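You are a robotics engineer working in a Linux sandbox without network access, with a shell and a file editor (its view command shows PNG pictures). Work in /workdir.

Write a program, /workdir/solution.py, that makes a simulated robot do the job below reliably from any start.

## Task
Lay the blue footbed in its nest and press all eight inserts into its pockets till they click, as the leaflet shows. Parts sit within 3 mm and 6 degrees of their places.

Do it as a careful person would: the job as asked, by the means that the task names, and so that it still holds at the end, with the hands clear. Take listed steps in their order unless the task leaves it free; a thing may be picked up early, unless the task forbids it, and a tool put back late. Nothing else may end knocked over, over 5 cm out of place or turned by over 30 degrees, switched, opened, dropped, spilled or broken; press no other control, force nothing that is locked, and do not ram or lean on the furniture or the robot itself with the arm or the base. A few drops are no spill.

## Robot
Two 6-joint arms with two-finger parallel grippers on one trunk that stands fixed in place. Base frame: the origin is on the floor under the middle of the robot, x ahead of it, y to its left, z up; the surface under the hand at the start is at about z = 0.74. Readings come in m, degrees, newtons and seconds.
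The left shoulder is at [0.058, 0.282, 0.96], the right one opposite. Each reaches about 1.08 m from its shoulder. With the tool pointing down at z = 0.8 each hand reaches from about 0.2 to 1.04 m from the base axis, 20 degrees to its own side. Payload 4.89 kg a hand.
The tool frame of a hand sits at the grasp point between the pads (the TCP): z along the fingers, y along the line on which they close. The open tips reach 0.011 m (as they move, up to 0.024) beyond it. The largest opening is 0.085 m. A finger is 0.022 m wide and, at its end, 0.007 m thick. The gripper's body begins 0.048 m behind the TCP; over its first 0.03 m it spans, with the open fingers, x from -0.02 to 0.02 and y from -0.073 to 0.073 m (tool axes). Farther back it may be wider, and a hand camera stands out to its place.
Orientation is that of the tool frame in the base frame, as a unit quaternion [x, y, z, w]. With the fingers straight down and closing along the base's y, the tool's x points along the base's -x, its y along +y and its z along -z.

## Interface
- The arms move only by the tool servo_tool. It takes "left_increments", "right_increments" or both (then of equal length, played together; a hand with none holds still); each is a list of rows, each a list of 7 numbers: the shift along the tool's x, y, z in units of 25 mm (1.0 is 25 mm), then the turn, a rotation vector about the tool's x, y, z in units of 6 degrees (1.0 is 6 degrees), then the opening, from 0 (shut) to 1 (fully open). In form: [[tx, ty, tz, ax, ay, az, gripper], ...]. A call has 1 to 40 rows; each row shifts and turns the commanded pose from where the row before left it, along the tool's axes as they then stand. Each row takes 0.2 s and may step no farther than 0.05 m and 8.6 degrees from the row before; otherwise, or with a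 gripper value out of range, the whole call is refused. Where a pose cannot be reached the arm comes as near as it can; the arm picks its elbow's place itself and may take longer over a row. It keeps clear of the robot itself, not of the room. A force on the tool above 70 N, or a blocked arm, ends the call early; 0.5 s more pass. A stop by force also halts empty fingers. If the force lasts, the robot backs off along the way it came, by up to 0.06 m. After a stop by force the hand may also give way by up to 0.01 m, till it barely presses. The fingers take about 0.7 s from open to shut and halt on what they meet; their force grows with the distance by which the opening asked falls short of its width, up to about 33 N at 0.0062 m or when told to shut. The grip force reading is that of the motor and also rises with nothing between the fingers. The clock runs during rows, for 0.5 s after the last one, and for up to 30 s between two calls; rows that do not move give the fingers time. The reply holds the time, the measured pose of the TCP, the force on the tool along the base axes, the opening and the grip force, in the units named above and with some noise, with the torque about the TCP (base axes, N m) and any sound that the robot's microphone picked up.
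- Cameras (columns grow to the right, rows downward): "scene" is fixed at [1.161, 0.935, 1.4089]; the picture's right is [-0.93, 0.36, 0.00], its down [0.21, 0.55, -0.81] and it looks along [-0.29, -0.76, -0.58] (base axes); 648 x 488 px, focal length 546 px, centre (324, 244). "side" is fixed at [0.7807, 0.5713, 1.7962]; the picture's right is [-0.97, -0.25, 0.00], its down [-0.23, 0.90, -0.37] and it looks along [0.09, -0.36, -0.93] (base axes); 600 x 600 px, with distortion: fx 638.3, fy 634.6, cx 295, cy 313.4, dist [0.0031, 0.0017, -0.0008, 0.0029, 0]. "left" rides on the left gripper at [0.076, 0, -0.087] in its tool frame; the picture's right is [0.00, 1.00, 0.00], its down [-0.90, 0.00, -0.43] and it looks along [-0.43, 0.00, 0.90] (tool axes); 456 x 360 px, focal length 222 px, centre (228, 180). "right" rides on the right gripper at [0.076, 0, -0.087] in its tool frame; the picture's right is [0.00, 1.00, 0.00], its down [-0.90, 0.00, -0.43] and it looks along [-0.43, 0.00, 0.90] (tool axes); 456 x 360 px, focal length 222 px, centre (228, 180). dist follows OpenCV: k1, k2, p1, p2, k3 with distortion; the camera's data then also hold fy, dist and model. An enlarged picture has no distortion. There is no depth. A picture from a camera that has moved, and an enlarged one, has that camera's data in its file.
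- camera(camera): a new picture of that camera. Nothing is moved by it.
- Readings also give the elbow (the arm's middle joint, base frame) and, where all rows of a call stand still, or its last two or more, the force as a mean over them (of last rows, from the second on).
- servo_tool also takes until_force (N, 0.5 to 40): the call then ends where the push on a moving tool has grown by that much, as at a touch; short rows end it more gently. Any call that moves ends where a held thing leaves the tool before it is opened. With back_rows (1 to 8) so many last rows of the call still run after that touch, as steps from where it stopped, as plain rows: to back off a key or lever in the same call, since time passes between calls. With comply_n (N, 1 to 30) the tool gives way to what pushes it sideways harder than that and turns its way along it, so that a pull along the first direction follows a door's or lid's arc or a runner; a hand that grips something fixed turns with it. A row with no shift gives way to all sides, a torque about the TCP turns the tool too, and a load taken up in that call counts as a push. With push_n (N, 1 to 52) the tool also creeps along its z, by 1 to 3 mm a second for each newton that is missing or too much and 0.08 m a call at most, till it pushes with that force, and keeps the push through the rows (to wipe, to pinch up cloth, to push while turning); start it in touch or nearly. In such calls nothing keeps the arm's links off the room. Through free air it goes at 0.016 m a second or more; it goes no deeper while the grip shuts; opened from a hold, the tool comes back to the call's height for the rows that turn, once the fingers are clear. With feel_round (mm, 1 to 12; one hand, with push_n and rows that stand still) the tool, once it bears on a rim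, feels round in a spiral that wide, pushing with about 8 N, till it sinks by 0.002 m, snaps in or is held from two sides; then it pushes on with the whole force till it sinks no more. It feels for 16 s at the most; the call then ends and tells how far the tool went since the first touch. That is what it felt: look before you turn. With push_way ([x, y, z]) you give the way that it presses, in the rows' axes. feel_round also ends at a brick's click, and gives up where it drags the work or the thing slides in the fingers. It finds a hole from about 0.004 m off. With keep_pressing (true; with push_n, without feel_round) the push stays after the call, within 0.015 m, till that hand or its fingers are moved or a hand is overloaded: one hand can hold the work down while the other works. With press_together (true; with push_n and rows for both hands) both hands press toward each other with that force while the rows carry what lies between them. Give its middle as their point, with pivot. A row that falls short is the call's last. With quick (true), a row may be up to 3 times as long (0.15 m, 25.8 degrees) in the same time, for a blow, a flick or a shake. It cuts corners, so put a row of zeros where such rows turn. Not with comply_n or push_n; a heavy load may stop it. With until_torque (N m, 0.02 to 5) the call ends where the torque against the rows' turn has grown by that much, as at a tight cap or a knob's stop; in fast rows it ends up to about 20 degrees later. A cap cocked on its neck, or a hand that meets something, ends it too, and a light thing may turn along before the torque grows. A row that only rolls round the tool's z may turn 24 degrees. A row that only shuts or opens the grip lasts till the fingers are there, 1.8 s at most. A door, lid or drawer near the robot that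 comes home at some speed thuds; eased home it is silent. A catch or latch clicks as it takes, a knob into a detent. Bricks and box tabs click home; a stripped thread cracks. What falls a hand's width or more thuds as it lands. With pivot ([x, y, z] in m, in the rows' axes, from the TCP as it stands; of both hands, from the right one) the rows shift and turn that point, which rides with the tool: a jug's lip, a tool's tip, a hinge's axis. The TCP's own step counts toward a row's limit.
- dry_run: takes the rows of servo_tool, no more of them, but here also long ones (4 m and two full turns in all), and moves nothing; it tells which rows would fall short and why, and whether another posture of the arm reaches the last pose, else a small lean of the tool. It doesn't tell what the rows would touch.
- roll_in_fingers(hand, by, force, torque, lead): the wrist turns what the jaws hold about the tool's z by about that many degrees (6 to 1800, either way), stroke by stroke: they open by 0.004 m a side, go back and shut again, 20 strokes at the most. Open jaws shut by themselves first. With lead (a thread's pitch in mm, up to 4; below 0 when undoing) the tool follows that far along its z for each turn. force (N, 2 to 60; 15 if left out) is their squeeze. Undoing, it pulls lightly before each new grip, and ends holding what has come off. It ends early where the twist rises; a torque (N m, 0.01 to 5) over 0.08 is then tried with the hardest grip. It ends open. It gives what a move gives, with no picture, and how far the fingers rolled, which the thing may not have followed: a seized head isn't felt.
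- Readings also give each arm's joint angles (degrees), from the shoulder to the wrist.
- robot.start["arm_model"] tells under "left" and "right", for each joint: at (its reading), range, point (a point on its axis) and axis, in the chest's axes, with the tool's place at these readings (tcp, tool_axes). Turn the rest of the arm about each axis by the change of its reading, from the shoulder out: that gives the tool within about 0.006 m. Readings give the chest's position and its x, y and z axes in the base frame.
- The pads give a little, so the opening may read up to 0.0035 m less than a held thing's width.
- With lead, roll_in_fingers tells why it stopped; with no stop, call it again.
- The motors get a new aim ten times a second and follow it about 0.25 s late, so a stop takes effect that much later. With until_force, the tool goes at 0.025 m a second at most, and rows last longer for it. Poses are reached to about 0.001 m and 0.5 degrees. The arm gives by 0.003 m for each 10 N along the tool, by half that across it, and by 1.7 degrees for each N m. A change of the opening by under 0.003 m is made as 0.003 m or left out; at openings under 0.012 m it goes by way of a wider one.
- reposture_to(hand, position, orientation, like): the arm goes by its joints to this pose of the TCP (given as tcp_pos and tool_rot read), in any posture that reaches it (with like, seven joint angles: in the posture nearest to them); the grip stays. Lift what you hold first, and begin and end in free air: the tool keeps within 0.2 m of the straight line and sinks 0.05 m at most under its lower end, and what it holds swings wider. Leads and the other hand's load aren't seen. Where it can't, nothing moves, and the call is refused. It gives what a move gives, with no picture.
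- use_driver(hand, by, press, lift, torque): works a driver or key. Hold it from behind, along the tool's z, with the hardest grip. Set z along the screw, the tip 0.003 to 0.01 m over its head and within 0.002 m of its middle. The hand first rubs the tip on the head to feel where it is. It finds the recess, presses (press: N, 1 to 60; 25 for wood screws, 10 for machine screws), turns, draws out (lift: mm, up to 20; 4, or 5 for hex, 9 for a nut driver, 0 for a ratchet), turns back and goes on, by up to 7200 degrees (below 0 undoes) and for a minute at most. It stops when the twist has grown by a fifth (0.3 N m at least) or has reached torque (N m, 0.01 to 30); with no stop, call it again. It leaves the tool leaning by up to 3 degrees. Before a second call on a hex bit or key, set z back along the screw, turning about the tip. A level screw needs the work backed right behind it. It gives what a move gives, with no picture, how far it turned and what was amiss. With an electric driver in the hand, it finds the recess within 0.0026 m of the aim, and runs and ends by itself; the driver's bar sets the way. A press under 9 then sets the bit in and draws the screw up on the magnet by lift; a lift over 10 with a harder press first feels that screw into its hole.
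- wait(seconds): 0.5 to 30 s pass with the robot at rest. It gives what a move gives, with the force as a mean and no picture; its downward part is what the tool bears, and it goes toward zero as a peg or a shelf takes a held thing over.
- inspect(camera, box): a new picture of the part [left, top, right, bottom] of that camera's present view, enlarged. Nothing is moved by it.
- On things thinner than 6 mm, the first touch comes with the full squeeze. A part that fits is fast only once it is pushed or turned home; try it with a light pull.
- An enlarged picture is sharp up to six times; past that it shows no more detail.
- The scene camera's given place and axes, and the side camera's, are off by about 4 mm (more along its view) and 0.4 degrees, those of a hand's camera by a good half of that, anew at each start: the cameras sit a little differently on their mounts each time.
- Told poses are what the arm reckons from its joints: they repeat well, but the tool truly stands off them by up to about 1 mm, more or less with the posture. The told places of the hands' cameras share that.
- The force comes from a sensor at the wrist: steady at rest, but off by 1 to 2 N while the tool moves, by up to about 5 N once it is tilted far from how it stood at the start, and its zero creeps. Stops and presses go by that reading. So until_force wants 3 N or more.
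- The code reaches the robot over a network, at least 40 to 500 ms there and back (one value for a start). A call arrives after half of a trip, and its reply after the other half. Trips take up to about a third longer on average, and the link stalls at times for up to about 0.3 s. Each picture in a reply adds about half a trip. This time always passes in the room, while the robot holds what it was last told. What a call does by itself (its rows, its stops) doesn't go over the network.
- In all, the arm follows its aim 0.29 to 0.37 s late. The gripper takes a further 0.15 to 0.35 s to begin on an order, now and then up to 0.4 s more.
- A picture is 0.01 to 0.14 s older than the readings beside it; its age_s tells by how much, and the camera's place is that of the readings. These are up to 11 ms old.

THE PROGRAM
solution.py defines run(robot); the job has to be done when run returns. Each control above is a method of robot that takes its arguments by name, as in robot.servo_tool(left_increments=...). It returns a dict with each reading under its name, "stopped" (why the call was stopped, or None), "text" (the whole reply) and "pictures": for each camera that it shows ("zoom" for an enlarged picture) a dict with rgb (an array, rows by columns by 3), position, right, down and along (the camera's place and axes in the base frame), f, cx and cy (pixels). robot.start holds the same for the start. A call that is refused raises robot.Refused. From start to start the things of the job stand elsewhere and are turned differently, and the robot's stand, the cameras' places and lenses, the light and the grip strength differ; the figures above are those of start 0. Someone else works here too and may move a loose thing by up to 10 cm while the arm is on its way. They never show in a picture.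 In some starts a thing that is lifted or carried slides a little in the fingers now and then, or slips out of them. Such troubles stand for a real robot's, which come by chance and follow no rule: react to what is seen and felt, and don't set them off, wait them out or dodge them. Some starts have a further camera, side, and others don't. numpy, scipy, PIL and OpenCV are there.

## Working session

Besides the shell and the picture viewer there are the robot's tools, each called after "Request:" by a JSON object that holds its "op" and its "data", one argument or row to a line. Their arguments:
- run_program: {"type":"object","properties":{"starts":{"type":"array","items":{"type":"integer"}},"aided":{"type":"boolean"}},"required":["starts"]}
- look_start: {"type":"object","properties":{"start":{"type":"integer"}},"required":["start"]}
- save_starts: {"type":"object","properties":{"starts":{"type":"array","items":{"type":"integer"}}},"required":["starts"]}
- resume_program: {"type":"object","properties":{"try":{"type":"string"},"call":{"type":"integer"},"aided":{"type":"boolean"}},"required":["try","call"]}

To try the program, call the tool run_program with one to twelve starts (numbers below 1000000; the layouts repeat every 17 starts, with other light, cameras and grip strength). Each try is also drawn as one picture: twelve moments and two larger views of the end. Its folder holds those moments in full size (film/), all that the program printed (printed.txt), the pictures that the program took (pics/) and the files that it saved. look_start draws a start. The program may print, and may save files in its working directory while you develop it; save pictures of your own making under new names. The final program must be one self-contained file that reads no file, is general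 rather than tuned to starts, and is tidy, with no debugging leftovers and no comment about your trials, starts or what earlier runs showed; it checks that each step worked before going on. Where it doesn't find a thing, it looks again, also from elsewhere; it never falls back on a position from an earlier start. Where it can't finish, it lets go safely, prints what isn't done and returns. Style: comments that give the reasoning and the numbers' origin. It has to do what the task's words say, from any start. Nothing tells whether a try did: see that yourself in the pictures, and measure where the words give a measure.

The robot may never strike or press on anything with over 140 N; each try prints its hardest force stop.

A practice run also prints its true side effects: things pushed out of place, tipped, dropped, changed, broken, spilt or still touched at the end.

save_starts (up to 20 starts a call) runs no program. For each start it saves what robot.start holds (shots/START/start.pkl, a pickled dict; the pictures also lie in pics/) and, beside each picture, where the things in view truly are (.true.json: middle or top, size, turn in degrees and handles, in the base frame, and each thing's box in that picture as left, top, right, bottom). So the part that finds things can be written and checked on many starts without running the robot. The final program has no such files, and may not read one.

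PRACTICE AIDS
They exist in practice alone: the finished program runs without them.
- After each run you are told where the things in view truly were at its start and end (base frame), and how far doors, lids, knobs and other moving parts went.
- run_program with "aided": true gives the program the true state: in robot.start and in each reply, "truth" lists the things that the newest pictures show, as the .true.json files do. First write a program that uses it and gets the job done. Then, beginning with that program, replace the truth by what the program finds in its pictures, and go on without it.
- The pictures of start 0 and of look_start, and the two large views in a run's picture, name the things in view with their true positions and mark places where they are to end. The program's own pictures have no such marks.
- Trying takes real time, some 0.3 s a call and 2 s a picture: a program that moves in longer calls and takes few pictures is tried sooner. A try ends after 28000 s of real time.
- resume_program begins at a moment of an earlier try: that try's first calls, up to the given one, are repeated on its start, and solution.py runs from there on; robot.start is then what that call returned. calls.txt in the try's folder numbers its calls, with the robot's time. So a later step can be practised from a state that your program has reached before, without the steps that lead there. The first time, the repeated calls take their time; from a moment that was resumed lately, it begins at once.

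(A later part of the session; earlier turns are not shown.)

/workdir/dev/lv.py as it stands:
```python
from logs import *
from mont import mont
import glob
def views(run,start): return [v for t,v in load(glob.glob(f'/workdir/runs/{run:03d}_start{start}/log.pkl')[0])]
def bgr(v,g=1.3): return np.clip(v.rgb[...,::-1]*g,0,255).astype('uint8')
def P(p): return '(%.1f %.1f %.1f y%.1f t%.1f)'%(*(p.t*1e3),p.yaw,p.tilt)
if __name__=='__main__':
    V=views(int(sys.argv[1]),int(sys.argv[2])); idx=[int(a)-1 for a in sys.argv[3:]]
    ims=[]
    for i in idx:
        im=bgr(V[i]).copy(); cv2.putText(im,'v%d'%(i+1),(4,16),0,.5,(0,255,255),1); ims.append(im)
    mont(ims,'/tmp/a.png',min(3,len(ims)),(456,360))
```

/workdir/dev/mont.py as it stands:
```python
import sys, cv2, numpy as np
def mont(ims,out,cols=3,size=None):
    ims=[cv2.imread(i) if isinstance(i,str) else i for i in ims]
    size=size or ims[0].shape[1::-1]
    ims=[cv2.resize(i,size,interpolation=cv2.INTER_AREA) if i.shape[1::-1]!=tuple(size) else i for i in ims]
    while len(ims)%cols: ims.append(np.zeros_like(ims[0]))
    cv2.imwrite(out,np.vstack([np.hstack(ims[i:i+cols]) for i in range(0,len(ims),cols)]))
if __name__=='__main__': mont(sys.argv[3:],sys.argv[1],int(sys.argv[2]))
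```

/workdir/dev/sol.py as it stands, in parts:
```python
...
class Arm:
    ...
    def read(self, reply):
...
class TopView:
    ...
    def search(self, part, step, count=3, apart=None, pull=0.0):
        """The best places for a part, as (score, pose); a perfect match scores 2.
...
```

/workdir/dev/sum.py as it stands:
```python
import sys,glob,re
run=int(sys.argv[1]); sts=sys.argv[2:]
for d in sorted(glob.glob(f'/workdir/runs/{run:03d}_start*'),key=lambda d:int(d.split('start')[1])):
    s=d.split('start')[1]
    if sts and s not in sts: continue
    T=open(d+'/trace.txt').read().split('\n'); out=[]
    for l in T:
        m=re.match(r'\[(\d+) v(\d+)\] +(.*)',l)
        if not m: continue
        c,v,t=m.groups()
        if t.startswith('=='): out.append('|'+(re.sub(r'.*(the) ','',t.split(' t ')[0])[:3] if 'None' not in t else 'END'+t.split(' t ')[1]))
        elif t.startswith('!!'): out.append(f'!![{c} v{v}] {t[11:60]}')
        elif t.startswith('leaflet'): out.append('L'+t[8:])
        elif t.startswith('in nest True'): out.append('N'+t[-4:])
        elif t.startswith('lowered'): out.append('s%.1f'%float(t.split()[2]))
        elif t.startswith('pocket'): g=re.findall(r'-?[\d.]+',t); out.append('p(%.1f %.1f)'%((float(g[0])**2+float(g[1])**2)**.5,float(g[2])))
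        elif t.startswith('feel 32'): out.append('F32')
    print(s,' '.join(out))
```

View /tmp/a.png

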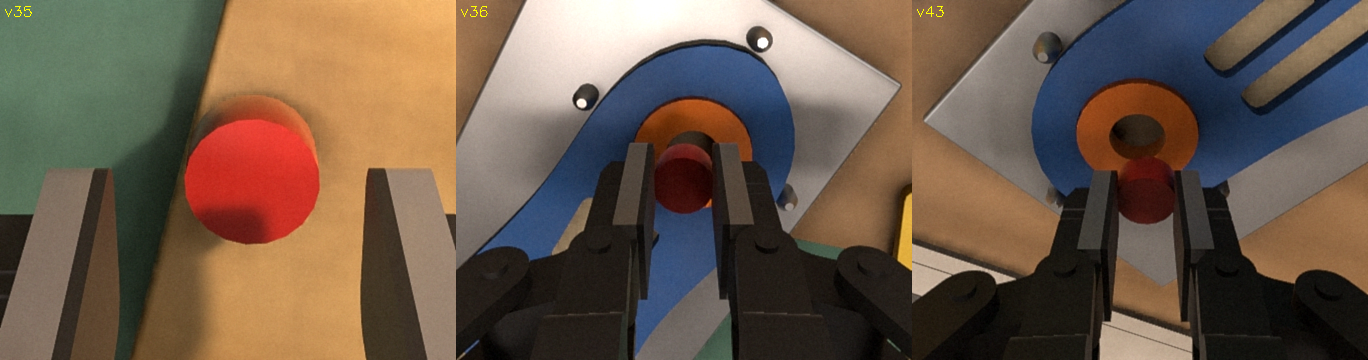

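Request:
{"op": "run_program", "data": {
  "starts": [229,230,231,232,233,234,235,236,237,238,239,240]
}}

```text
start 229: the program ran to its end; ended at 634 s after 275 calls; force stops 0; side effects: none; picture: runs/028_start229/film.png
truly, at the start (base frame, m): footbed nest middle [0.843, 0.211, 0.751], turned -65.0 degrees; blue footbed middle [1.119, 0.366, 0.76], turned -63.0 degrees; heel ring middle [0.669, -0.03, 0.752], turned -136.0 degrees; arch rib middle [0.628, 0.16, 0.744], turned 120.0 degrees; arch rib middle [0.766, 0.082, 0.746], turned 112.0 degrees; green ball cushion middle [0.769, -0.134, 0.752], turned -128.0 degrees; yellow ball cushion middle [0.781, -0.022, 0.752], turned -142.0 degrees; purple toe cushion middle [0.719, -0.082, 0.752], turned -131.0 degrees; pink toe cushion middle [0.864, -0.05, 0.752], turned 80.0 degrees; heel plug middle [0.661, 0.023, 0.754], turned 128.0 degrees; yellow cloth middle [0.621, -0.237, 0.756], its own corners [[0.586, -0.209, 0.759], [0.526, -0.306, 0.741], [0.622, -0.171, 0.751], [0.695, -0.212, 0.745]], 23% lying open; cushion board middle [0.735, -0.036, 0.744], turned -136.0 degrees
truly, at the end (base frame, m): footbed nest middle [0.843, 0.211, 0.751], turned -65.0 degrees; blue footbed middle [0.844, 0.211, 0.756], turned -65.0 degrees; heel ring middle [0.813, 0.304, 0.76], turned -110.0 degrees; arch rib middle [0.84, 0.248, 0.76], turned 114.0 degrees; arch rib middle [0.823, 0.241, 0.76], turned 115.0 degrees; green ball cushion middle [0.884, 0.18, 0.76], turned -66.0 degrees; yellow ball cushion middle [0.843, 0.156, 0.76], turned -66.0 degrees; purple toe cushion middle [0.908, 0.128, 0.76], turned -66.0 degrees; pink toe cushion middle [0.868, 0.11, 0.76], turned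 -65.0 degrees; heel plug middle [0.813, 0.304, 0.761], turned 163.0 degrees; cushion board middle [0.735, -0.036, 0.744], turned -136.0 degrees; yellow cloth middle [0.621, -0.237, 0.756], its own corners [[0.586, -0.209, 0.759], [0.526, -0.306, 0.741], [0.622, -0.171, 0.751], [0.695, -0.212, 0.745]], 23% lying open
To press in the heel ring: the fingers closed on nothing.
The footbed lies in its nest with all eight inserts clicked home.

start 230: the program ran to its end; ended at 579 s after 258 calls; force stops 0; side effects: none; picture: runs/028_start230/film.png
truly, at the start (base frame, m): footbed nest middle [0.858, 0.178, 0.751], turned -76.0 degrees; blue footbed middle [1.073, 0.357, 0.76], turned -23.0 degrees; heel ring middle [0.677, -0.029, 0.752], turned 131.0 degrees; arch rib middle [0.665, 0.079, 0.752], turned 120.0 degrees; arch rib middle [0.624, 0.014, 0.752], turned -141.0 degrees; green ball cushion middle [0.76, -0.135, 0.752], turned -130.0 degrees; yellow ball cushion middle [0.775, -0.024, 0.752], turned -144.0 degrees; purple toe cushion middle [0.711, -0.082, 0.752], turned -133.0 degrees; pink toe cushion middle [0.82, -0.065, 0.752], turned 53.0 degrees; heel plug middle [0.712, 0.019, 0.754], turned -141.0 degrees; yellow cloth middle [0.621, -0.237, 0.756], its own corners [[0.586, -0.209, 0.759], [0.526, -0.306, 0.741], [0.622, -0.171, 0.751], [0.695, -0.212, 0.745]], 23% lying open; cushion board middle [0.729, -0.037, 0.744], turned -138.0 degrees
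truly, at the end (base frame, m): footbed nest middle [0.858, 0.178, 0.751], turned -76.0 degrees; blue footbed middle [0.859, 0.177, 0.756], turned -77.0 degrees; heel ring middle [0.847, 0.275, 0.76], turned 160.0 degrees; arch rib middle [0.844, 0.211, 0.76], turned 104.0 degrees; arch rib middle [0.862, 0.215, 0.76], turned -77.0 degrees; green ball cushion middle [0.892, 0.139, 0.76], turned -76.0 degrees; yellow ball cushion middle [0.847, 0.124, 0.76], turned -77.0 degrees; purple toe cushion middle [0.906, 0.084, 0.76], turned -76.0 degrees; pink toe cushion middle [0.863, 0.074, 0.76], turned -76.0 degrees; heel plug middle [0.847, 0.275, 0.761], turned -117.0 degrees; cushion board middle [0.729, -0.037, 0.744], turned -138.0 degrees; yellow cloth middle [0.621, -0.237, 0.756], its own corners [[0.586, -0.209, 0.759], [0.526, -0.306, 0.741], [0.622, -0.171, 0.751], [0.695, -0.212, 0.745]], 23% lying open
To press in the heel plug: it is no longer where it was seen.
The footbed lies in its nest with all eight inserts clicked home.

start 231: the program ran to its end; ended at 580 s after 285 calls; force stops 0; side effects: none; picture: runs/028_start231/film.png
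truly, at the start (base frame, m): footbed nest middle [0.889, 0.209, 0.751], turned -132.0 degrees; blue footbed middle [1.069, 0.416, 0.76], turned -49.0 degrees; heel ring middle [0.629, 0.003, 0.752], turned -135.0 degrees; arch rib middle [0.76, 0.27, 0.744], turned -177.0 degrees; arch rib middle [0.635, 0.096, 0.752], turned 135.0 degrees; green ball cushion middle [0.731, -0.099, 0.752], turned -127.0 degrees; yellow ball cushion middle [0.741, 0.013, 0.752], turned -141.0 degrees; purple toe cushion middle [0.68, -0.048, 0.752], turned -130.0 degrees; pink toe cushion middle [0.818, 0.003, 0.751], turned -140.0 degrees; heel plug middle [0.685, 0.045, 0.754], turned 67.0 degrees; yellow cloth middle [0.585, -0.202, 0.756], its own corners [[0.551, -0.174, 0.759], [0.491, -0.271, 0.741], [0.587, -0.136, 0.751], [0.66, -0.177, 0.745]], 23% lying open; cushion board middle [0.695, -0.002, 0.744], turned -135.0 degrees
truly, at the end (base frame, m): footbed nest middle [0.889, 0.209, 0.751], turned -132.0 degrees; blue footbed middle [0.889, 0.209, 0.756], turned -133.0 degrees; heel ring middle [0.963, 0.273, 0.76], turned -126.0 degrees; arch rib middle [0.922, 0.227, 0.76], turned -133.0 degrees; arch rib middle [0.908, 0.24, 0.76], turned -133.0 degrees; green ball cushion middle [0.875, 0.16, 0.76], turned -133.0 degrees; yellow ball cushion middle [0.838, 0.19, 0.76], turned -134.0 degrees; purple toe cushion middle [0.837, 0.119, 0.76], turned -133.0 degrees; pink toe cushion middle [0.805, 0.149, 0.76], turned -134.0 degrees; heel plug middle [0.963, 0.273, 0.761], turned 88.0 degrees; cushion board middle [0.695, -0.002, 0.744], turned -135.0 degrees; yellow cloth middle [0.585, -0.202, 0.756], its own corners [[0.551, -0.174, 0.759], [0.491, -0.271,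 0.741], [0.587, -0.136, 0.751], [0.66, -0.177, 0.745]], 23% lying open
To lay the footbed in its nest: it is no longer where it was seen.
To press in the heel ring: the move was cut short (stopped in row 12 (left hand): the held thing left the tool; the commanded pose is now the measured one).
The footbed lies in its nest with all eight inserts clicked home.

start 232: the program ran to its end; ended at 598 s after 264 calls; force stops 0; side effects: none; picture: runs/028_start232/film.png
truly, at the start (base frame, m): footbed nest middle [0.877, 0.236, 0.751], turned 139.0 degrees; blue footbed middle [1.108, 0.376, 0.76], turned -59.0 degrees; heel ring middle [0.665, -0.033, 0.752], turned -135.0 degrees; arch rib middle [0.758, 0.159, 0.744], turned -113.0 degrees; arch rib middle [0.623, 0.008, 0.752], turned -138.0 degrees; green ball cushion middle [0.791, -0.124, 0.752], turned 108.0 degrees; yellow ball cushion middle [0.757, -0.011, 0.752], turned 52.0 degrees; purple toe cushion middle [0.716, -0.083, 0.752], turned -130.0 degrees; pink toe cushion middle [0.855, -0.039, 0.752], turned -160.0 degrees; heel plug middle [0.708, 0.019, 0.754], turned -35.0 degrees; yellow cloth middle [0.621, -0.237, 0.756], its own corners [[0.586, -0.209, 0.759], [0.526, -0.306, 0.741], [0.622, -0.171, 0.751], [0.695, -0.212, 0.745]], 23% lying open; cushion board middle [0.73, -0.037, 0.744], turned -135.0 degrees
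truly, at the end (base frame, m): footbed nest middle [0.877, 0.236, 0.751], turned 139.0 degrees; blue footbed middle [0.878, 0.235, 0.756], turned 139.0 degrees; heel ring middle [0.945, 0.163, 0.76], turned -115.0 degrees; arch rib middle [0.897, 0.203, 0.76], turned -40.0 degrees; arch rib middle [0.91, 0.217, 0.76], turned -41.0 degrees; green ball cushion middle [0.829, 0.247, 0.76], turned 139.0 degrees; yellow ball cushion middle [0.857, 0.286, 0.76], turned 140.0 degrees; purple toe cushion middle [0.786, 0.284, 0.76], turned 139.0 degrees; pink toe cushion middle [0.815, 0.317, 0.76], turned 139.0 degrees; heel plug middle [0.945, 0.163, 0.761], turned -17.0 degrees; cushion board middle [0.731, -0.037, 0.744], turned -135.0 degrees; yellow cloth middle [0.621, -0.237, 0.756], its own corners [[0.586, -0.209, 0.759], [0.526, -0.306, 0.741], [0.622, -0.171, 0.751], [0.695, -0.212, 0.745]], 23% lying open
The footbed lies in its nest with all eight inserts clicked home.

start 233: the program ran to its end; ended at 622 s after 265 calls; force stops 0; side effects: none; picture: runs/028_start233/film.png
truly, at the start (base frame, m): footbed nest middle [0.913, 0.187, 0.751], turned -140.0 degrees; blue footbed middle [1.125, 0.377, 0.76], turned -26.0 degrees; heel ring middle [0.773, 0.018, 0.752], turned -144.0 degrees; arch rib middle [0.687, 0.108, 0.744], turned -137.0 degrees; arch rib middle [0.612, 0.041, 0.75], turned -55.0 degrees; green ball cushion middle [0.767, -0.134, 0.752], turned -127.0 degrees; yellow ball cushion middle [0.87, -0.04, 0.75], turned -63.0 degrees; purple toe cushion middle [0.716, -0.083, 0.752], turned -130.0 degrees; pink toe cushion middle [0.816, -0.086, 0.752], turned 159.0 degrees; heel plug middle [0.694, 0.03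, 0.754], turned -153.0 degrees; yellow cloth middle [0.621, -0.237, 0.756], its own corners [[0.586, -0.209, 0.759], [0.526, -0.306, 0.741], [0.622, -0.171, 0.751], [0.695, -0.212, 0.745]], 23% lying open; cushion board middle [0.73, -0.037, 0.744], turned -135.0 degrees
truly, at the end (base frame, m): footbed nest middle [0.913, 0.187, 0.751], turned -140.0 degrees; blue footbed middle [0.914, 0.187, 0.756], turned -140.0 degrees; heel ring middle [0.995, 0.243, 0.76], turned -117.0 degrees; arch rib middle [0.937, 0.216, 0.76], turned 40.0 degrees; arch rib middle [0.949, 0.201, 0.76], turned 41.0 degrees; green ball cushion middle [0.895, 0.14, 0.76], turned -140.0 degrees; yellow ball cushion middle [0.861, 0.174, 0.76], turned -140.0 degrees; purple toe cushion middle [0.852, 0.103, 0.76], turned -140.0 degrees; pink toe cushion middle [0.823, 0.137, 0.76], turned -140.0 degrees; heel plug middle [0.995, 0.243, 0.761], turned -131.0 degrees; cushion board middle [0.73, -0.038, 0.744], turned -135.0 degrees; yellow cloth middle [0.621, -0.237, 0.756], its own corners [[0.586, -0.209, 0.759], [0.526, -0.306, 0.741], [0.622, -0.171, 0.751], [0.695, -0.212, 0.745]], 23% lying open
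To lay the footbed in its nest: the move was cut short (stopped in row 12 (left hand): the held thing left the tool; the commanded pose is now the measured one).
To press in the purple toe cushion: it has slid in the fingers.
The footbed lies in its nest with all eight inserts clicked home.

start 234: the program ran to its end; ended at 563 s after 241 calls; force stops 0; side effects: none; picture: runs/028_start234/film.png
truly, at the start (base frame, m): footbed nest middle [0.86, 0.198, 0.751], turned -52.0 degrees; blue footbed middle [1.127, 0.359, 0.76], turned -41.0 degrees; heel ring middle [0.665, -0.033, 0.752], turned -135.0 degrees; arch rib middle [0.699, 0.105, 0.752], turned -78.0 degrees; arch rib middle [0.626, 0.044, 0.751], turned -44.0 degrees; green ball cushion middle [0.779, -0.136, 0.752], turned 147.0 degrees; yellow ball cushion middle [0.776, -0.023, 0.752], turned -141.0 degrees; purple toe cushion middle [0.716, -0.083, 0.752], turned -130.0 degrees; pink toe cushion middle [0.827, -0.074, 0.752], turned -144.0 degrees; heel plug middle [0.706, -0.01, 0.754], turned 122.0 degrees; yellow cloth middle [0.621, -0.237, 0.756], its own corners [[0.586, -0.209, 0.759], [0.526, -0.306, 0.741], [0.622, -0.171, 0.751], [0.695, -0.212, 0.745]], 23% lying open; cushion board middle [0.73, -0.037, 0.744], turned -135.0 degrees
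truly, at the end (base frame, m): footbed nest middle [0.86, 0.198, 0.751], turned -52.0 degrees; blue footbed middle [0.86, 0.199, 0.756], turned -53.0 degrees; heel ring middle [0.809, 0.283, 0.76], turned -113.0 degrees; arch rib middle [0.848, 0.234, 0.76], turned -53.0 degrees; arch rib middle [0.833, 0.223, 0.76], turned -53.0 degrees; green ball cushion middle [0.906, 0.177, 0.76], turned -53.0 degrees; yellow ball cushion middle [0.871, 0.145, 0.76], turned -52.0 degrees; purple toe cushion middle [0.94, 0.132, 0.76], turned -52.0 degrees; pink toe cushion middle [0.906, 0.106, 0.76], turned -53.0 degrees; heel plug middle [0.809, 0.283, 0.761], turned 146.0 degrees; cushion board middle [0.731, -0.038, 0.744], turned -135.0 degrees; yellow cloth middle [0.621, -0.237, 0.756], its own corners [[0.586, -0.209, 0.759], [0.526, -0.306, 0.741], [0.622, -0.171, 0.751], [0.695, -0.212, 0.745]], 23% lying open
The footbed lies in its nest with all eight inserts clicked home.

start 235: the program ran to its end; ended at 690 s after 314 calls; force stops 0; side effects: none; picture: runs/028_start235/film.png
truly, at the start (base frame, m): footbed nest middle [0.899, 0.261, 0.751], turned 152.0 degrees; blue footbed middle [1.096, 0.38, 0.76], turned -30.0 degrees; heel ring middle [0.825, 0.026, 0.749], turned -77.0 degrees; arch rib middle [0.696, 0.101, 0.752], turned -93.0 degrees; arch rib middle [0.623, 0.034, 0.752], turned 167.0 degrees; green ball cushion middle [0.779, -0.125, 0.752], turned -123.0 degrees; yellow ball cushion middle [0.782, -0.013, 0.752], turned -137.0 degrees; purple toe cushion middle [0.725, -0.078, 0.752], turned -126.0 degrees; pink toe cushion middle [0.836, -0.061, 0.752], turned -140.0 degrees; heel plug middle [0.737, 0.009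, 0.754], turned -101.0 degrees; yellow cloth middle [0.621, -0.237, 0.756], its own corners [[0.586, -0.209, 0.759], [0.526, -0.306, 0.741], [0.622, -0.171, 0.751], [0.695, -0.212, 0.745]], 23% lying open; cushion board middle [0.737, -0.031, 0.744], turned -131.0 degrees
truly, at the end (base frame, m): footbed nest middle [0.899, 0.261, 0.751], turned 152.0 degrees; blue footbed middle [0.9, 0.261, 0.756], turned 151.0 degrees; heel ring middle [0.981, 0.205, 0.76], turned -78.0 degrees; arch rib middle [0.926, 0.233, 0.76], turned -29.0 degrees; arch rib middle [0.935, 0.25, 0.76], turned 151.0 degrees; green ball cushion middle [0.849, 0.262, 0.76], turned 151.0 degrees; yellow ball cushion middle [0.868, 0.306, 0.76], turned 151.0 degrees; purple toe cushion middle [0.8, 0.289, 0.76], turned 151.0 degrees; pink toe cushion middle [0.821, 0.328, 0.76], turned 151.0 degrees; heel plug middle [0.981, 0.205, 0.761], turned -72.0 degrees; cushion board middle [0.737, -0.031, 0.744], turned -131.0 degrees; yellow cloth middle [0.621, -0.237, 0.756], its own corners [[0.586, -0.209, 0.759], [0.526, -0.306, 0.741], [0.622, -0.171, 0.751], [0.695, -0.212, 0.745]], 23% lying open
To press in the heel ring: it is no longer where it was seen.
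To press in the heel plug: the move was cut short (stopped in row 6 (left hand): the held thing left the tool; the commanded pose is now the measured one).
To press in the pink toe cushion: the move was cut short (stopped in row 7 (left hand): the held thing left the tool; the commanded pose is now the measured one).
To press in the pink toe cushion: it has slid in the fingers.
The footbed lies in its nest with all eight inserts clicked home.

start 236: the program ran to its end; ended at 625 s after 245 calls; force stops 0; side effects: none; picture: runs/028_start236/film.png
truly, at the start (base frame, m): footbed nest middle [0.912, 0.313, 0.751], turned -134.0 degrees; blue footbed middle [1.118, 0.516, 0.76], turned -46.0 degrees; heel ring middle [0.665, 0.109, 0.752], turned -135.0 degrees; arch rib middle [0.657, 0.261, 0.744], turned -134.0 degrees; arch rib middle [0.622, 0.187, 0.75], turned 89.0 degrees; green ball cushion middle [0.79, -0.023, 0.751], turned -16.0 degrees; yellow ball cushion middle [0.798, 0.121, 0.752], turned -127.0 degrees; purple toe cushion middle [0.716, 0.058, 0.752], turned -130.0 degrees; pink toe cushion middle [0.866, 0.098, 0.751], turned -159.0 degrees; heel plug middle [0.698, 0.142, 0.754], turned 76.0 degrees; yellow cloth middle [0.621, -0.096, 0.756], its own corners [[0.586, -0.068, 0.759], [0.526, -0.165, 0.741], [0.622, -0.03, 0.751], [0.695, -0.07, 0.745]], 23% lying open; cushion board middle [0.73, 0.104, 0.744], turned -135.0 degrees
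truly, at the end (base frame, m): footbed nest middle [0.912, 0.313, 0.751], turned -134.0 degrees; blue footbed middle [0.912, 0.314, 0.756], turned -134.0 degrees; heel ring middle [0.988, 0.377, 0.76], turned -119.0 degrees; arch rib middle [0.932, 0.344, 0.76], turned -134.0 degrees; arch rib middle [0.946, 0.331, 0.76], turned 46.0 degrees; green ball cushion middle [0.898, 0.265, 0.76], turned -134.0 degrees; yellow ball cushion middle [0.861, 0.295, 0.76], turned -134.0 degrees; purple toe cushion middle [0.859, 0.225, 0.76], turned -133.0 degrees; pink toe cushion middle [0.827, 0.255, 0.76], turned -134.0 degrees; heel plug middle [0.988, 0.377, 0.761], turned 92.0 degrees; cushion board middle [0.73, 0.104, 0.744], turned -135.0 degrees; yellow cloth middle [0.621, -0.096, 0.756], its own corners [[0.586, -0.068, 0.759], [0.526, -0.165, 0.741], [0.622, -0.03, 0.751], [0.695, -0.07, 0.745]], 23% lying open
The footbed lies in its nest with all eight inserts clicked home.

start 237: the program ran to its end; ended at 588 s after 260 calls; force stops 0; side effects: none; picture: runs/028_start237/film.png
truly, at the start (base frame, m): footbed nest middle [0.897, 0.234, 0.751], turned -47.0 degrees; blue footbed middle [1.103, 0.36, 0.76], turned -32.0 degrees; heel ring middle [0.888, -0.038, 0.744], turned 61.0 degrees; arch rib middle [0.737, 0.096, 0.746], turned -40.0 degrees; arch rib middle [0.618, 0.033, 0.751], turned 156.0 degrees; green ball cushion middle [0.767, -0.134, 0.752], turned -127.0 degrees; yellow ball cushion middle [0.764, -0.037, 0.752], turned -114.0 degrees; purple toe cushion middle [0.716, -0.083, 0.752], turned -130.0 degrees; pink toe cushion middle [0.827, -0.074, 0.752], turned -144.0 degrees; heel plug middle [0.741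, 0.011, 0.754], turned 76.0 degrees; yellow cloth middle [0.621, -0.237, 0.756], its own corners [[0.586, -0.209, 0.759], [0.526, -0.306, 0.741], [0.622, -0.171, 0.751], [0.695, -0.212, 0.745]], 23% lying open; cushion board middle [0.73, -0.037, 0.744], turned -135.0 degrees
truly, at the end (base frame, m): footbed nest middle [0.897, 0.234, 0.751], turned -47.0 degrees; blue footbed middle [0.897, 0.234, 0.756], turned -48.0 degrees; heel ring middle [0.839, 0.314, 0.76], turned 88.0 degrees; arch rib middle [0.882, 0.269, 0.76], turned -48.0 degrees; arch rib middle [0.867, 0.256, 0.76], turned 132.0 degrees; green ball cushion middle [0.944, 0.217, 0.76], turned -47.0 degrees; yellow ball cushion middle [0.912, 0.182, 0.76], turned -48.0 degrees; purple toe cushion middle [0.983, 0.175, 0.76], turned -48.0 degrees; pink toe cushion middle [0.95, 0.145, 0.76], turned -48.0 degrees; heel plug middle [0.839, 0.314, 0.761], turned 98.0 degrees; cushion board middle [0.731, -0.038, 0.744], turned -135.0 degrees; yellow cloth middle [0.621, -0.237, 0.756], its own corners [[0.586, -0.209, 0.759], [0.526, -0.306, 0.741], [0.622, -0.171, 0.751], [0.695, -0.212, 0.745]], 23% lying open
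The footbed lies in its nest with all eight inserts clicked home.

start 238: the program ran to its end; ended at 630 s after 243 calls; force stops 0; side effects: none; picture: runs/028_start238/film.png
truly, at the start (base frame, m): footbed nest middle [0.911, 0.235, 0.751], turned 100.0 degrees; blue footbed middle [1.124, 0.406, 0.76], turned -48.0 degrees; heel ring middle [0.7, 0.003, 0.752], turned -135.0 degrees; arch rib middle [0.731, 0.082, 0.752], turned 52.0 degrees; arch rib middle [0.658, 0.043, 0.752], turned -138.0 degrees; green ball cushion middle [0.826, -0.107, 0.752], turned -70.0 degrees; yellow ball cushion middle [0.812, 0.013, 0.752], turned -141.0 degrees; purple toe cushion middle [0.751, -0.048, 0.752], turned -130.0 degrees; pink toe cushion middle [0.863, -0.038, 0.752], turned -144.0 degrees; heel plug middle [0.815, 0.09, 0.746], turned 1.0 degrees; yellow cloth middle [0.656, -0.202, 0.756], its own corners [[0.622, -0.174, 0.759], [0.561, -0.271, 0.741], [0.658, -0.136, 0.751], [0.731, -0.177, 0.745]], 23% lying open; cushion board middle [0.766, -0.002, 0.744], turned -135.0 degrees
truly, at the end (base frame, m): footbed nest middle [0.911, 0.235, 0.751], turned 100.0 degrees; blue footbed middle [0.912, 0.235, 0.756], turned 100.0 degrees; heel ring middle [0.919, 0.136, 0.76], turned -125.0 degrees; arch rib middle [0.907, 0.197, 0.76], turned 100.0 degrees; arch rib middle [0.925, 0.201, 0.76], turned -80.0 degrees; green ball cushion middle [0.881, 0.275, 0.76], turned 100.0 degrees; yellow ball cushion middle [0.927, 0.287, 0.76], turned 100.0 degrees; purple toe cushion middle [0.871, 0.331, 0.76], turned 100.0 degrees; pink toe cushion middle [0.914, 0.338, 0.76], turned 99.0 degrees; heel plug middle [0.919, 0.136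, 0.761], turned 10.0 degrees; cushion board middle [0.766, -0.002, 0.744], turned -135.0 degrees
The footbed lies in its nest with all eight inserts clicked home.

start 239: the program ran to its end; ended at 635 s after 297 calls; force stops 0; side effects: none; picture: runs/028_start239/film.png
truly, at the start (base frame, m): footbed nest middle [0.778, 0.281, 0.751], turned 140.0 degrees; blue footbed middle [1.079, 0.482, 0.76], turned -68.0 degrees; heel ring middle [0.646, 0.1, 0.752], turned -156.0 degrees; arch rib middle [0.644, 0.214, 0.75], turned 124.0 degrees; arch rib middle [0.588, 0.114, 0.752], turned -138.0 degrees; green ball cushion middle [0.733, -0.039, 0.752], turned -37.0 degrees; yellow ball cushion middle [0.744, 0.109, 0.752], turned 14.0 degrees; purple toe cushion middle [0.68, 0.023, 0.752], turned -130.0 degrees; pink toe cushion middle [0.818, 0.06, 0.752], turned 45.0 degrees; heel plug middle [0.779, 0.02, 0.754], turned -173.0 degrees; yellow cloth middle [0.585, -0.131, 0.756], its own corners [[0.551, -0.103, 0.759], [0.491, -0.2, 0.741], [0.587, -0.065, 0.751], [0.66, -0.106, 0.745]], 23% lying open; cushion board middle [0.695, 0.069, 0.744], turned -135.0 degrees
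truly, at the end (base frame, m): footbed nest middle [0.778, 0.281, 0.751], turned 140.0 degrees; blue footbed middle [0.78, 0.281, 0.756], turned 140.0 degrees; heel ring middle [0.848, 0.21, 0.76], turned -149.0 degrees; arch rib middle [0.8, 0.249, 0.76], turned 140.0 degrees; arch rib middle [0.812, 0.263, 0.76], turned -40.0 degrees; green ball cushion middle [0.73, 0.292, 0.76], turned 140.0 degrees; yellow ball cushion middle [0.758, 0.331, 0.76], turned 140.0 degrees; purple toe cushion middle [0.687, 0.328, 0.76], turned 140.0 degrees; pink toe cushion middle [0.715, 0.362, 0.76], turned 140.0 degrees; heel plug middle [0.848, 0.21, 0.761], turned -150.0 degrees; cushion board middle [0.695, 0.069, 0.744], turned -135.0 degrees; yellow cloth middle [0.585, -0.131, 0.756], its own corners [[0.551, -0.103, 0.759], [0.491, -0.2, 0.741], [0.587, -0.065, 0.751], [0.66, -0.106, 0.745]], 23% lying open
To press in the second arch rib: it slipped out of the fingers.
To press in the green ball cushion: the move was cut short (stopped in row 18 (left hand): the held thing left the tool; the commanded pose is now the measured one).
The footbed lies in its nest with all eight inserts clicked home.

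start 240: the program ran to its end; ended at 700 s after 309 calls; force stops 0; side effects: none; picture: runs/028_start240/film.png
truly, at the start (base frame, m): footbed nest middle [0.892, 0.221, 0.751], turned 166.0 degrees; blue footbed middle [1.107, 0.361, 0.76], turned -53.0 degrees; heel ring middle [0.864, -0.01, 0.744], turned -38.0 degrees; arch rib middle [0.664, 0.123, 0.744], turned -159.0 degrees; arch rib middle [0.612, 0.036, 0.75], turned -77.0 degrees; green ball cushion middle [0.819, -0.144, 0.75], turned -84.0 degrees; yellow ball cushion middle [0.8, -0.05, 0.752], turned -35.0 degrees; purple toe cushion middle [0.716, -0.083, 0.752], turned -130.0 degrees; pink toe cushion middle [0.731, 0.048, 0.752], turned -167.0 degrees; heel plug middle [0.893, -0.053, 0.746], turned -86.0 degrees; yellow cloth middle [0.621, -0.237, 0.756], its own corners [[0.586, -0.209, 0.759], [0.526, -0.306, 0.741], [0.622, -0.171, 0.751], [0.695, -0.212, 0.745]], 23% lying open; cushion board middle [0.73, -0.037, 0.744], turned -135.0 degrees
truly, at the end (base frame, m): footbed nest middle [0.813, 0.262, 0.751], turned 163.0 degrees; blue footbed middle [0.815, 0.263, 0.756], turned 163.0 degrees; heel ring middle [0.905, 0.225, 0.76], turned -26.0 degrees; arch rib middle [0.846, 0.241, 0.76], turned 163.0 degrees; arch rib middle [0.851, 0.26, 0.76], turned -18.0 degrees; green ball cushion middle [0.765, 0.254, 0.76], turned 163.0 degrees; yellow ball cushion middle [0.775, 0.3, 0.76], turned 164.0 degrees; purple toe cushion middle [0.711, 0.27, 0.76], turned 162.0 degrees; pink toe cushion middle [0.723, 0.312, 0.76], turned 163.0 degrees; heel plug middle [0.905, 0.225, 0.761], turned -70.0 degrees; cushion board middle [0.73, -0.038, 0.744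], turned -135.0 degrees; yellow cloth middle [0.621, -0.237, 0.756], its own corners [[0.586, -0.209, 0.759], [0.526, -0.306, 0.741], [0.622, -0.171, 0.751], [0.695, -0.212, 0.745]], 23% lying open
To lay the footbed in its nest: the nest is no longer where it was.
To press in the first arch rib: it has slid in the fingers.
The footbed lies in its nest with all eight inserts clicked home.
```

```bash
cd /workdir; python3 dev/sum.py 28; for d in runs/028_*; do echo -n "$(grep -c 'heard: snap' $d/trace.txt) "; done; echo; grep -h "heard" runs/028_*/trace.txt | sed 's/.*text: //' | sort | uniq -c; grep -l EXCEPTION runs/028_*/trace.txt; ls runs/028_start229
```

```text
229 |nes L0.82 L0.83 |foo s1.4 |foo s0.9 |foo N0.91 |hee !![68 v23] the fingers closed on nothing |foo N0.88 |hee s0.4 p(0.4 1.5) |hee s4.5 p(0.2 1.3) |fir s0.8 p(0.4 1.3) |sec s-0.5 |sec s-0.3 p(0.4 1.6) |yel s-0.2 p(0.7 2.2) |gre s-0.2 p(0.2 1.9) |pin s1.5 p(0.5 1.9) |pur s1.0 p(1.5 3.1) |foo N0.88 |END626.8
230 |nes L0.89 L0.85 |foo s1.5 |foo s1.1 |foo N0.92 |hee s-0.6 p(0.4 1.8) |hee !![86 v29] it is no longer where it was seen |foo N0.93 |hee s0.2 p(0.1 1.1) |fir s-0.2 p(0.5 1.2) |sec s0.5 p(0.1 1.3) |yel s-0.2 p(0.3 2.0) |gre s0.4 p(0.3 1.7) |pin s0.7 p(0.2 1.5) |pur s1.8 p(0.5 1.8) |foo N0.94 |END570.9
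231 |nes L0.80 L0.86 |foo s10.0 |foo !![43 v16] it is no longer where it was seen |foo s0.7 |foo N0.88 |hee !![80 v28] the move was cut short (stopped in row 12 (left h |foo N0.92 |hee s0.6 p(0.2 1.1) |hee s0.4 p(0.1 1.2) |fir s0.1 p(0.3 0.9) |sec s1.2 p(0.1 0.9) |yel s1.6 p(0.2 1.2) |gre s1.6 p(0.3 1.3) |pin s0.3 p(0.4 1.2) |pur s0.3 p(0.5 1.4) |foo N0.93 |END573.9
232 |nes L0.72 L0.82 |foo s1.4 |foo s1.4 |foo N0.93 |hee s3.0 s2.8 s2.9 s0.3 p(0.0 1.6) |hee s0.4 p(0.1 1.1) |fir s1.5 p(0.4 1.3) |sec s0.5 p(0.1 1.3) |yel s-0.0 p(0.5 2.0) |gre s2.4 p(0.0 1.6) |pin s2.2 s0.9 p(0.4 1.2) |pur s-0.2 p(0.9 2.6) |foo N0.92 |END590.5
233 |nes L0.83 L0.83 |foo !![31 v12] the move was cut short (stopped in row 12 (left h |foo s1.0 |foo N0.91 |hee s-0.5 p(0.2 1.4) |hee s0.7 p(0.2 1.1) |fir s0.4 p(0.3 1.3) |sec s-0.6 p(0.2 1.3) |yel s0.6 p(0.6 1.6) |gre s0.8 p(0.1 1.7) |pin s1.1 p(0.2 1.4) |pur !![227 v68] it has slid in the fingers |foo s4.0 N0.93 |pur s0.9 p(1.3 3.1) |foo N0.93 |END615.1
234 |nes L0.81 L0.83 |foo s2.2 |foo s1.1 |foo N0.93 |hee s0.1 p(0.7 2.2) |hee s4.3 p(0.1 1.1) |fir s1.0 p(0.2 1.5) |sec s0.3 p(0.4 1.6) |yel s0.1 p(0.7 2.5) |gre s1.8 p(0.3 1.6) |pin s-0.6 p(0.6 2.6) |pur s1.8 p(0.5 1.9) |foo N0.92 |END556.0
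235 |nes L0.72 L0.74 |foo s2.8 |foo s1.2 |foo N0.92 |hee !![64 v23] it is no longer where it was seen |foo N0.89 |hee s0.3 p(0.5 1.4) |hee !![104 v36] the move was cut short (stopped in row 6 (left ha |foo N0.92 |hee s0.2 p(0.4 2.5) |fir s-0.2 p(0.3 1.3) |sec s1.1 p(0.2 1.3) |yel s2.2 p(0.3 1.4) |gre s-0.3 p(0.3 1.4) |pin !![234 v73] the move was cut short (stopped in row 7 (left ha |foo N0.92 |pin !![254 v81] it has slid in the fingers |foo s1.8 N0.88 |pin s-0.2 p(0.1 1.3) |pur s0.3 p(0.7 1.6) |foo N0.88 |END682.8
236 |nes L0.76 L0.79 |foo s1.3 |foo s0.8 |foo N0.90 |hee s-0.0 p(0.1 1.4) |hee s4.3 p(0.4 1.2) |fir s0.3 p(1.3 2.5) |sec s0.5 p(0.4 1.3) |yel s0.7 p(0.5 2.4) |gre s-0.8 p(0.6 1.8) |pin s0.3 p(0.4 1.5) |pur s1.7 p(0.5 1.7) |foo N0.90 |END616.5
237 |nes L0.82 L0.77 |foo s3.0 |foo s1.4 |foo N0.82 |hee s-0.0 p(0.3 3.6) |hee s4.5 p(0.6 1.4) |fir s-0.4 |fir s0.4 p(0.7 2.4) |sec s0.4 p(0.3 1.7) |yel s0.2 p(0.6 2.8) |gre s-0.2 p(0.7 2.3) |pin s-0.3 p(1.5 2.8) |pur s-0.5 p(0.2 1.7) |foo N0.81 |END581.3
238 |nes L0.79 L0.83 |foo s0.7 |foo s1.4 |foo N0.95 |hee s0.5 p(0.4 1.1) |hee s-0.1 p(0.1 1.0) |fir s-0.1 p(0.3 0.9) |sec s0.6 p(0.1 0.9) |yel s0.2 p(0.4 1.2) |gre s0.8 p(0.1 1.0) |pin s0.6 p(0.1 1.1) |pur s0.3 p(0.4 1.4) |foo N0.95 |END621.4
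239 |nes L0.87 L0.86 |foo s1.4 |foo s1.0 |foo N0.96 |hee s0.7 p(0.1 1.1) |hee s-0.1 p(0.4 1.1) |fir s1.0 p(0.1 1.1) |sec !![140 v43] it slipped out of the fingers |foo N0.94 |sec p(16.1 3.7) p(3.2 3.7) s4.3 |sec s0.2 p(0.2 1.1) |yel s-0.3 p(0.3 1.2) |gre !![218 v65] the move was cut short (stopped in row 18 (left h |foo N0.95 |gre s0.1 p(0.4 1.0) |pin s-0.3 p(0.4 1.0) |pur s-1.0 p(0.6 2.0) |foo N0.95 |END628.5
240 |nes L0.83 L0.86 |foo s1.6 |foo !![47 v16] the nest is no longer where it was |foo s1.2 s0.9 |foo N0.91 |hee s-0.0 p(0.2 1.3) |hee s0.7 p(0.4 1.1) |fir s3.2 !![139 v42] it has slid in the fingers |foo s0.5 N0.94 |fir s-0.4 p(0.2 1.2) |sec s0.9 p(0.4 1.1) |yel s1.5 p(0.2 1.4) |gre s1.1 p(0.3 1.4) |pin s0.1 p(0.2 1.4) |pur s-0.2 p(0.5 1.6) |foo N0.94 |END693.2
8 8 8 8 8 8 8 8 8 8 8 8 
     96 heard: snap
calls.txt
film
film.png
log.pkl
ml.pkl
pics
printed.txt
solution.py
trace.txt
```

```bash
cd /workdir && grep -n "v2[0-8]\]" runs/028_start229/trace.txt | cut -c1-150 | sed 's/\[0\..*//' | head -24; echo; grep -n "v2[3-8]\]" runs/028_start232/trace.txt | cut -c1-170 | sed 's/\[0\.[0-9 .]*$//'; cd dev; python3 lv.py 28 229 21 22 23 26 27 28
```

```text
46:[62 v22]  exact orange (669.6 -30.7 756.8 y0.0 t0.1) RING_PART  0.92
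47:[62 v22]  levelled d(-0.01 0.01 0.02 | 0.1 0.0 -0.0) 0.92
48:[62 v22]  plan 144 ('cost 2.6 w 40.8 bite 4.5', 'take', '(669.6 -30.6 775.2 y-90.0 t0.0)', 'goal', '(810.9 304.2 768.9 y24.4 t0.0)')
49:[66 v23]   feel 4 False d(0.48 -0.53 -0.05 | 0.0 -0.2 0.0) F[1.3, -0.3, 0.9] op 51.2 gf 0.1
50:[67 v23]    text: stopped in row 1 (left hand): the held thing left the tool; the commanded pose is now the measured one
51:[67 v23]   jaws 35.8 F
52:[68 v23]   jaws 50.8 F[1.3, -0.7, 0.0] op 51.2 gf 0.0 d(0.28 -0.43 0.15 | 0.0 -0.2 0.0)
53:[68 v23] !! SETBACK the fingers closed on nothing
54:[68 v23] == lay the footbed in its nest t 190.7
55:[73 v25]  exact blue (842.4 210.7 761.1 y-65.7 t0.4) FOOTBED  0.81
56:[73 v25]  levelled d(0.06 -0.16 -0.19 | 0.3 0.2 0.2) 0.81
57:[73 v25]  in nest True d(-0.03 -0.05 0.23 | 0.0 -0.0 0.5) 0.88
58:[73 v25] == press in the heel ring t 200.3
59:[78 v28]  exact orange (669.5 -30.4 756.7 y0.0 t0.3) RING_PART  0.93
60:[78 v28]  levelled d(-0.02 0.00 0.13 | 0.2 0.1 0.0) 0.93
61:[78 v28]  plan 144 ('cost 2.6 w 40.8 bite 4.5', 'take', '(669.5 -30.4 775.2 y-60.0 t0.0)', 'goal', '(811.3 304.1 768.9 y24.4 t0.0)')

47:[66 v23]   feel 4 False d(-0.10 0.46 -0.21 | -0.1 0.1 -0.3) F[-0.5, -0.1, 0.4] op 50.3 gf 0.0
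48:[67 v23]   jaws 35.8 F[-0.2, -0.2, 0.8] op 37.6 gf 4.3 d(-0.10 0.46 -0.11 | 0.0 0.1 0.2)
49:[68 v23]  took d(-0.01 0.21 0.01 | -0.0 -0.0 0.0) 0.91 F[0.3, -0.6, 0.0] op 37.6 gf 4.6
50:[70 v24]  in hand d(0.33 0.17 -0.03 | -0.0 -0.1 0.0) 
52:[70 v24]  bed d(-0.80 -0.57 -0.00 | -0.0 0.0 0.2) 0.92
53:[72 v24]   feel 3.0 True d(0.26 -0.54 2.99 | 0.2 -0.1 0.3) F[0.2, -0.1, 1.1] op 38.4 gf 8.0
54:[72 v24]   lowered short 2.99 pre [ 0.36 -0.64  0.09] goal (944.1 162.8 766.2 y19.1 t0.0)
55:[74 v25]  in hand d(-0.06 0.02 0.04 | -0.0 0.0 0.0) 
57:[74 v25]  bed d(-0.25 0.00 -0.00 | -0.0 0.0 0.1) 0.92
58:[76 v25]   feel 3.0 True d(0.19 -0.54 2.78 | 0.2 -0.1 0.3) F[0.0, 0.1, 1.3] op 38.4 gf 7.8
59:[76 v25]   lowered short 2.78 pre [ 0.29 -0.14  0.08] goal (943.3 163.0 766.2 y19.2 t0.0)
60:[78 v26]  in hand d(-0.01 0.01 0.04 | 0.0 0.2 -0.0) 
62:[78 v26]  bed d(0.14 0.12 -0.00 | -0.0 0.0 -0.0) 0.92
63:[80 v26]   feel 3.0 True d(0.50 -0.96 2.94 | 0.2 0.1 0.3) F[0.0, 0.3, 1.9] op 38.4 gf 8.4
64:[80 v26]   lowered short 2.94 pre [ 0.7  -0.76  0.14] goal (944.8 162.9 766.2 y19.2 t0.0)
65:[81 v26]   astray d(0.89 -0.79 -0.55 | 0.2 0.1 0.3)
66:[82 v27]  in hand d(-0.06 -0.01 0.03 | -0.0 0.0 0.0) 
68:[82 v27]  bed d(-0.03 0.23 0.00 | -0.0 -0.0 -0.0) 0.92
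69:[84 v27]   feel 3.0 False d(-0.56 0.12 0.33 | -0.1 0.1 -0.0) F[-0.4, -0.5, 0.4] op 38.4 gf 8.1
70:[84 v27]   lowered short 0.33 pre [0.04 0.42 0.63] goal (944.0 163.2 766.1 y19.1 t0.0)
71:[85 v27]   jaws 45.8 F[-0.8, -0.1, 0.3] op 46.4 gf 0.0 d(-0.56 0.12 0.43 | -0.1 0.1 -0.0)
72:[87 v28]  bed d(0.24 -0.23 0.00 | -0.0 -0.0 0.0) 0.92
73:[87 v28]  pocket True d(-0.02 0.01 1.56 | 0.1 -0.3 -120.0)
74:[90 v28]    text: heard: snap
75:[90 v28]   feel 18 True d(0.50 -0.02 12.29 | -0.0 -0.0 0.0) F[-1.0, -0.5, 1.8] op 24.5 gf 0.0
76:[91 v28] == press in the heel plug t 235.3
77:[92 v28]   astray d(0.12 -0.34 -1.74 | -0.2 -0.3 -0.1)
```

View /tmp/a.png

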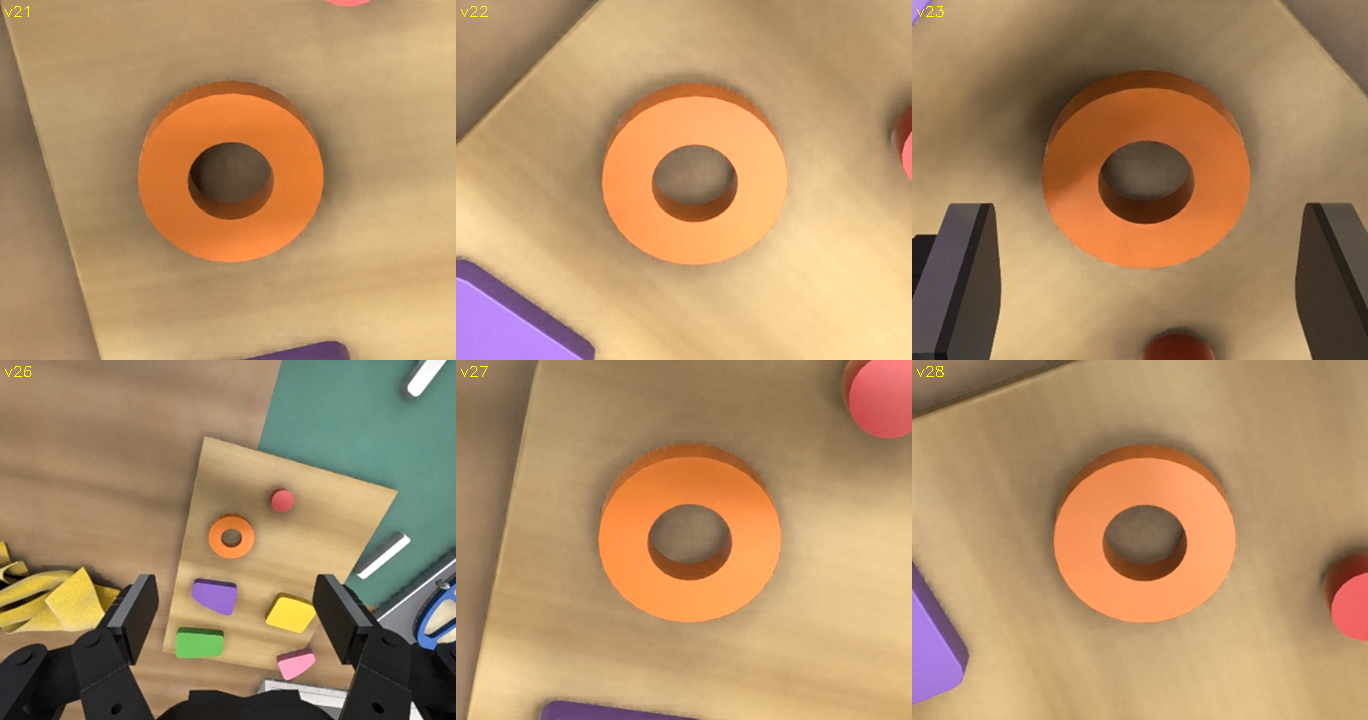

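```bash
cd /workdir && python3 - <<'EOF'
import glob,re,numpy as np
np.set_printoptions(suppress=True,precision=2,linewidth=200)
A=[];G=[]
for d in sorted(glob.glob('runs/02[0568]_*')):
    L=open(d+'/trace.txt').read().replace('\n ',' ').split('\n'); name=''
    for i,l in enumerate(L):
        if '==' in l: name=l
        m=re.search(r'lowered short (\S+) pre \[(.*?)\]',l)
        if m and 'press' in name:
            f=re.search(r'feel 3.0 (\w+) d\((.*?)\|',L[i-1])
            if f: A.append(np.r_[np.array(m[2].split(),float),np.array(f[2].split(),float),f[1]=='True',float(m[1])])
        if 'ring' in name and ('took' in l or 'left the tool' in l or 'slipped' in l): G.append(d[-3:]+':'+(l.split('gf')[-1].strip() if 'took' in l else 'SLIP'))
A=np.array(A); print(len(A)); N=A[A[:,6]==0]
for k in (0,1): print('pre sd',N[:,k].std(),'final sd',N[:,3+k].std(),'mean',N[:,3+k].mean(),'slope',np.polyfit(N[:,k],N[:,3+k],1),'resid',(N[:,3+k]-N[:,k]).std())
print(' '.join(G))
EOF
sed -n 49,52p runs/028_start229/trace.txt
```

```text
428
pre sd 0.3853565473953259 final sd 0.3597872106776869 mean 0.12069400630914828 slope [0.57 0.12] resid 0.3277039266886447
pre sd 0.3604266871771619 final sd 0.32695559817817704 mean -0.01662460567823344 slope [ 0.68 -0.01] resid 0.24504848817324135
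102:6.4 103:8.1 104:6.2 105:6.2 106:8.3 107:6.9 108:5.7 109:3.6 110:6.3 111:7.4 112:3.6 118:4.5 200:5.4 201:8.6 202:7.0 203:5.0 204:6.4 205:6.1 206:7.9 207:7.6 208:5.9 209:4.8 210:5.7 210:SLIP 210:SLIP 210:5.8 211:6.9 212:6.2 213:5.6 214:SLIP 214:6.5 215:7.4 216:6.3 217:6.3 218:6.6 219:8.9 220:8.2 221:4.7 222:7.1 223:5.2 229:SLIP 229:7.2 230:6.5 231:3.9 231:SLIP 231:SLIP 231:6.1 232:4.6 233:6.2 234:4.1 235:7.8 236:6.8 237:5.5 238:6.8 239:6.3 240:5.2
[66 v23]   feel 4 False d(0.48 -0.53 -0.05 | 0.0 -0.2 0.0) F[1.3, -0.3, 0.9] op 51.2 gf 0.1
[67 v23]    text: stopped in row 1 (left hand): the held thing left the tool; the commanded pose is now the measured one
[67 v23]   jaws 35.8 F[0.9, -0.1, 0.1] op 38.7 gf 1.9 d(0.38 -0.43 0.15 | 0.0 -0.2 0.0)
[68 v23]   jaws 50.8 F[1.3, -0.7, 0.0] op 51.2 gf 0.0 d(0.28 -0.43 0.15 | 0.0 -0.2 0.0)
```

```bash
cd /workdir && python3 - <<'EOF'
import glob,re,numpy as np
S={}
for d in sorted(glob.glob('runs/0[12]*')):
    try: T=open(d+'/trace.txt').read()
    except: continue
    st=int(d.split('start')[1])
    m=[np.array(x,float) for x in re.findall(r' mark \((\S+) (\S+) \S+ y(\S+)',T)]
    if not m: continue
    def far(p):
        a=np.radians(p[2]); return max(np.hypot(p[0]+s*np.cos(a)-58,p[1]+s*np.sin(a)-282) for s in(-100,102))
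    S.setdefault(st%17,[]).append(far(m[0]))
    if np.hypot(*(m[-1]-m[0])[:2])>10: print(d[-12:],m[0],m[-1],'%.0f -> %.0f'%(far(m[0]),far(m[-1])))
print({k:round(np.median(v)) for k,v in sorted(S.items())})
EOF
grep -l "arm_model" dev/*.py | head -20; ls shots | head -30
```

```text
/017_start16 [896.3 233.2 -47.3] [863.3 144.8 -47.9] 916 -> 899
022_start110 [844.4 211.5 -65.4] [901.2 205.8 -65.5] 845 -> 901
024_start120 [780.  280.1 140.4] [768.8 366.5 139.9] 802 -> 788
025_start208 [ 859.   286.  -134.9] [ 922.6  270.3 -130.3] 875 -> 932
025_start211 [843.1 277.3 -34.7] [887.4 309.7 -38.4] 871 -> 910
026_start214 [ 887.4  207.6 -132.3] [ 917.2  166.3 -132.3] 897 -> 927
026_start216 [ 913.9  185.4 -139.5] [ 865.5  209.2 -142.4] 932 -> 887
027_start223 [889.9 218.9 166. ] [885.3 288.8 162.7] 933 -> 923
028_start240 [891.1 217.9 166.1] [813.8 261.9 163.1] 934 -> 853
{0: 884, 1: 800, 2: 935, 3: 907, 4: 875, 5: 907, 6: 854, 7: 869, 8: 843, 9: 850, 10: 899, 11: 902, 12: 933, 13: 880, 14: 931, 15: 931, 16: 917}
dev/pinch.py
dev/sol.py
dev/sol_old.py
0
1
10
11
12
13
14
15
16
17
18
19
2
20
21
22
23
24
25
26
27
28
29
3
30
31
32
33
34
35
```

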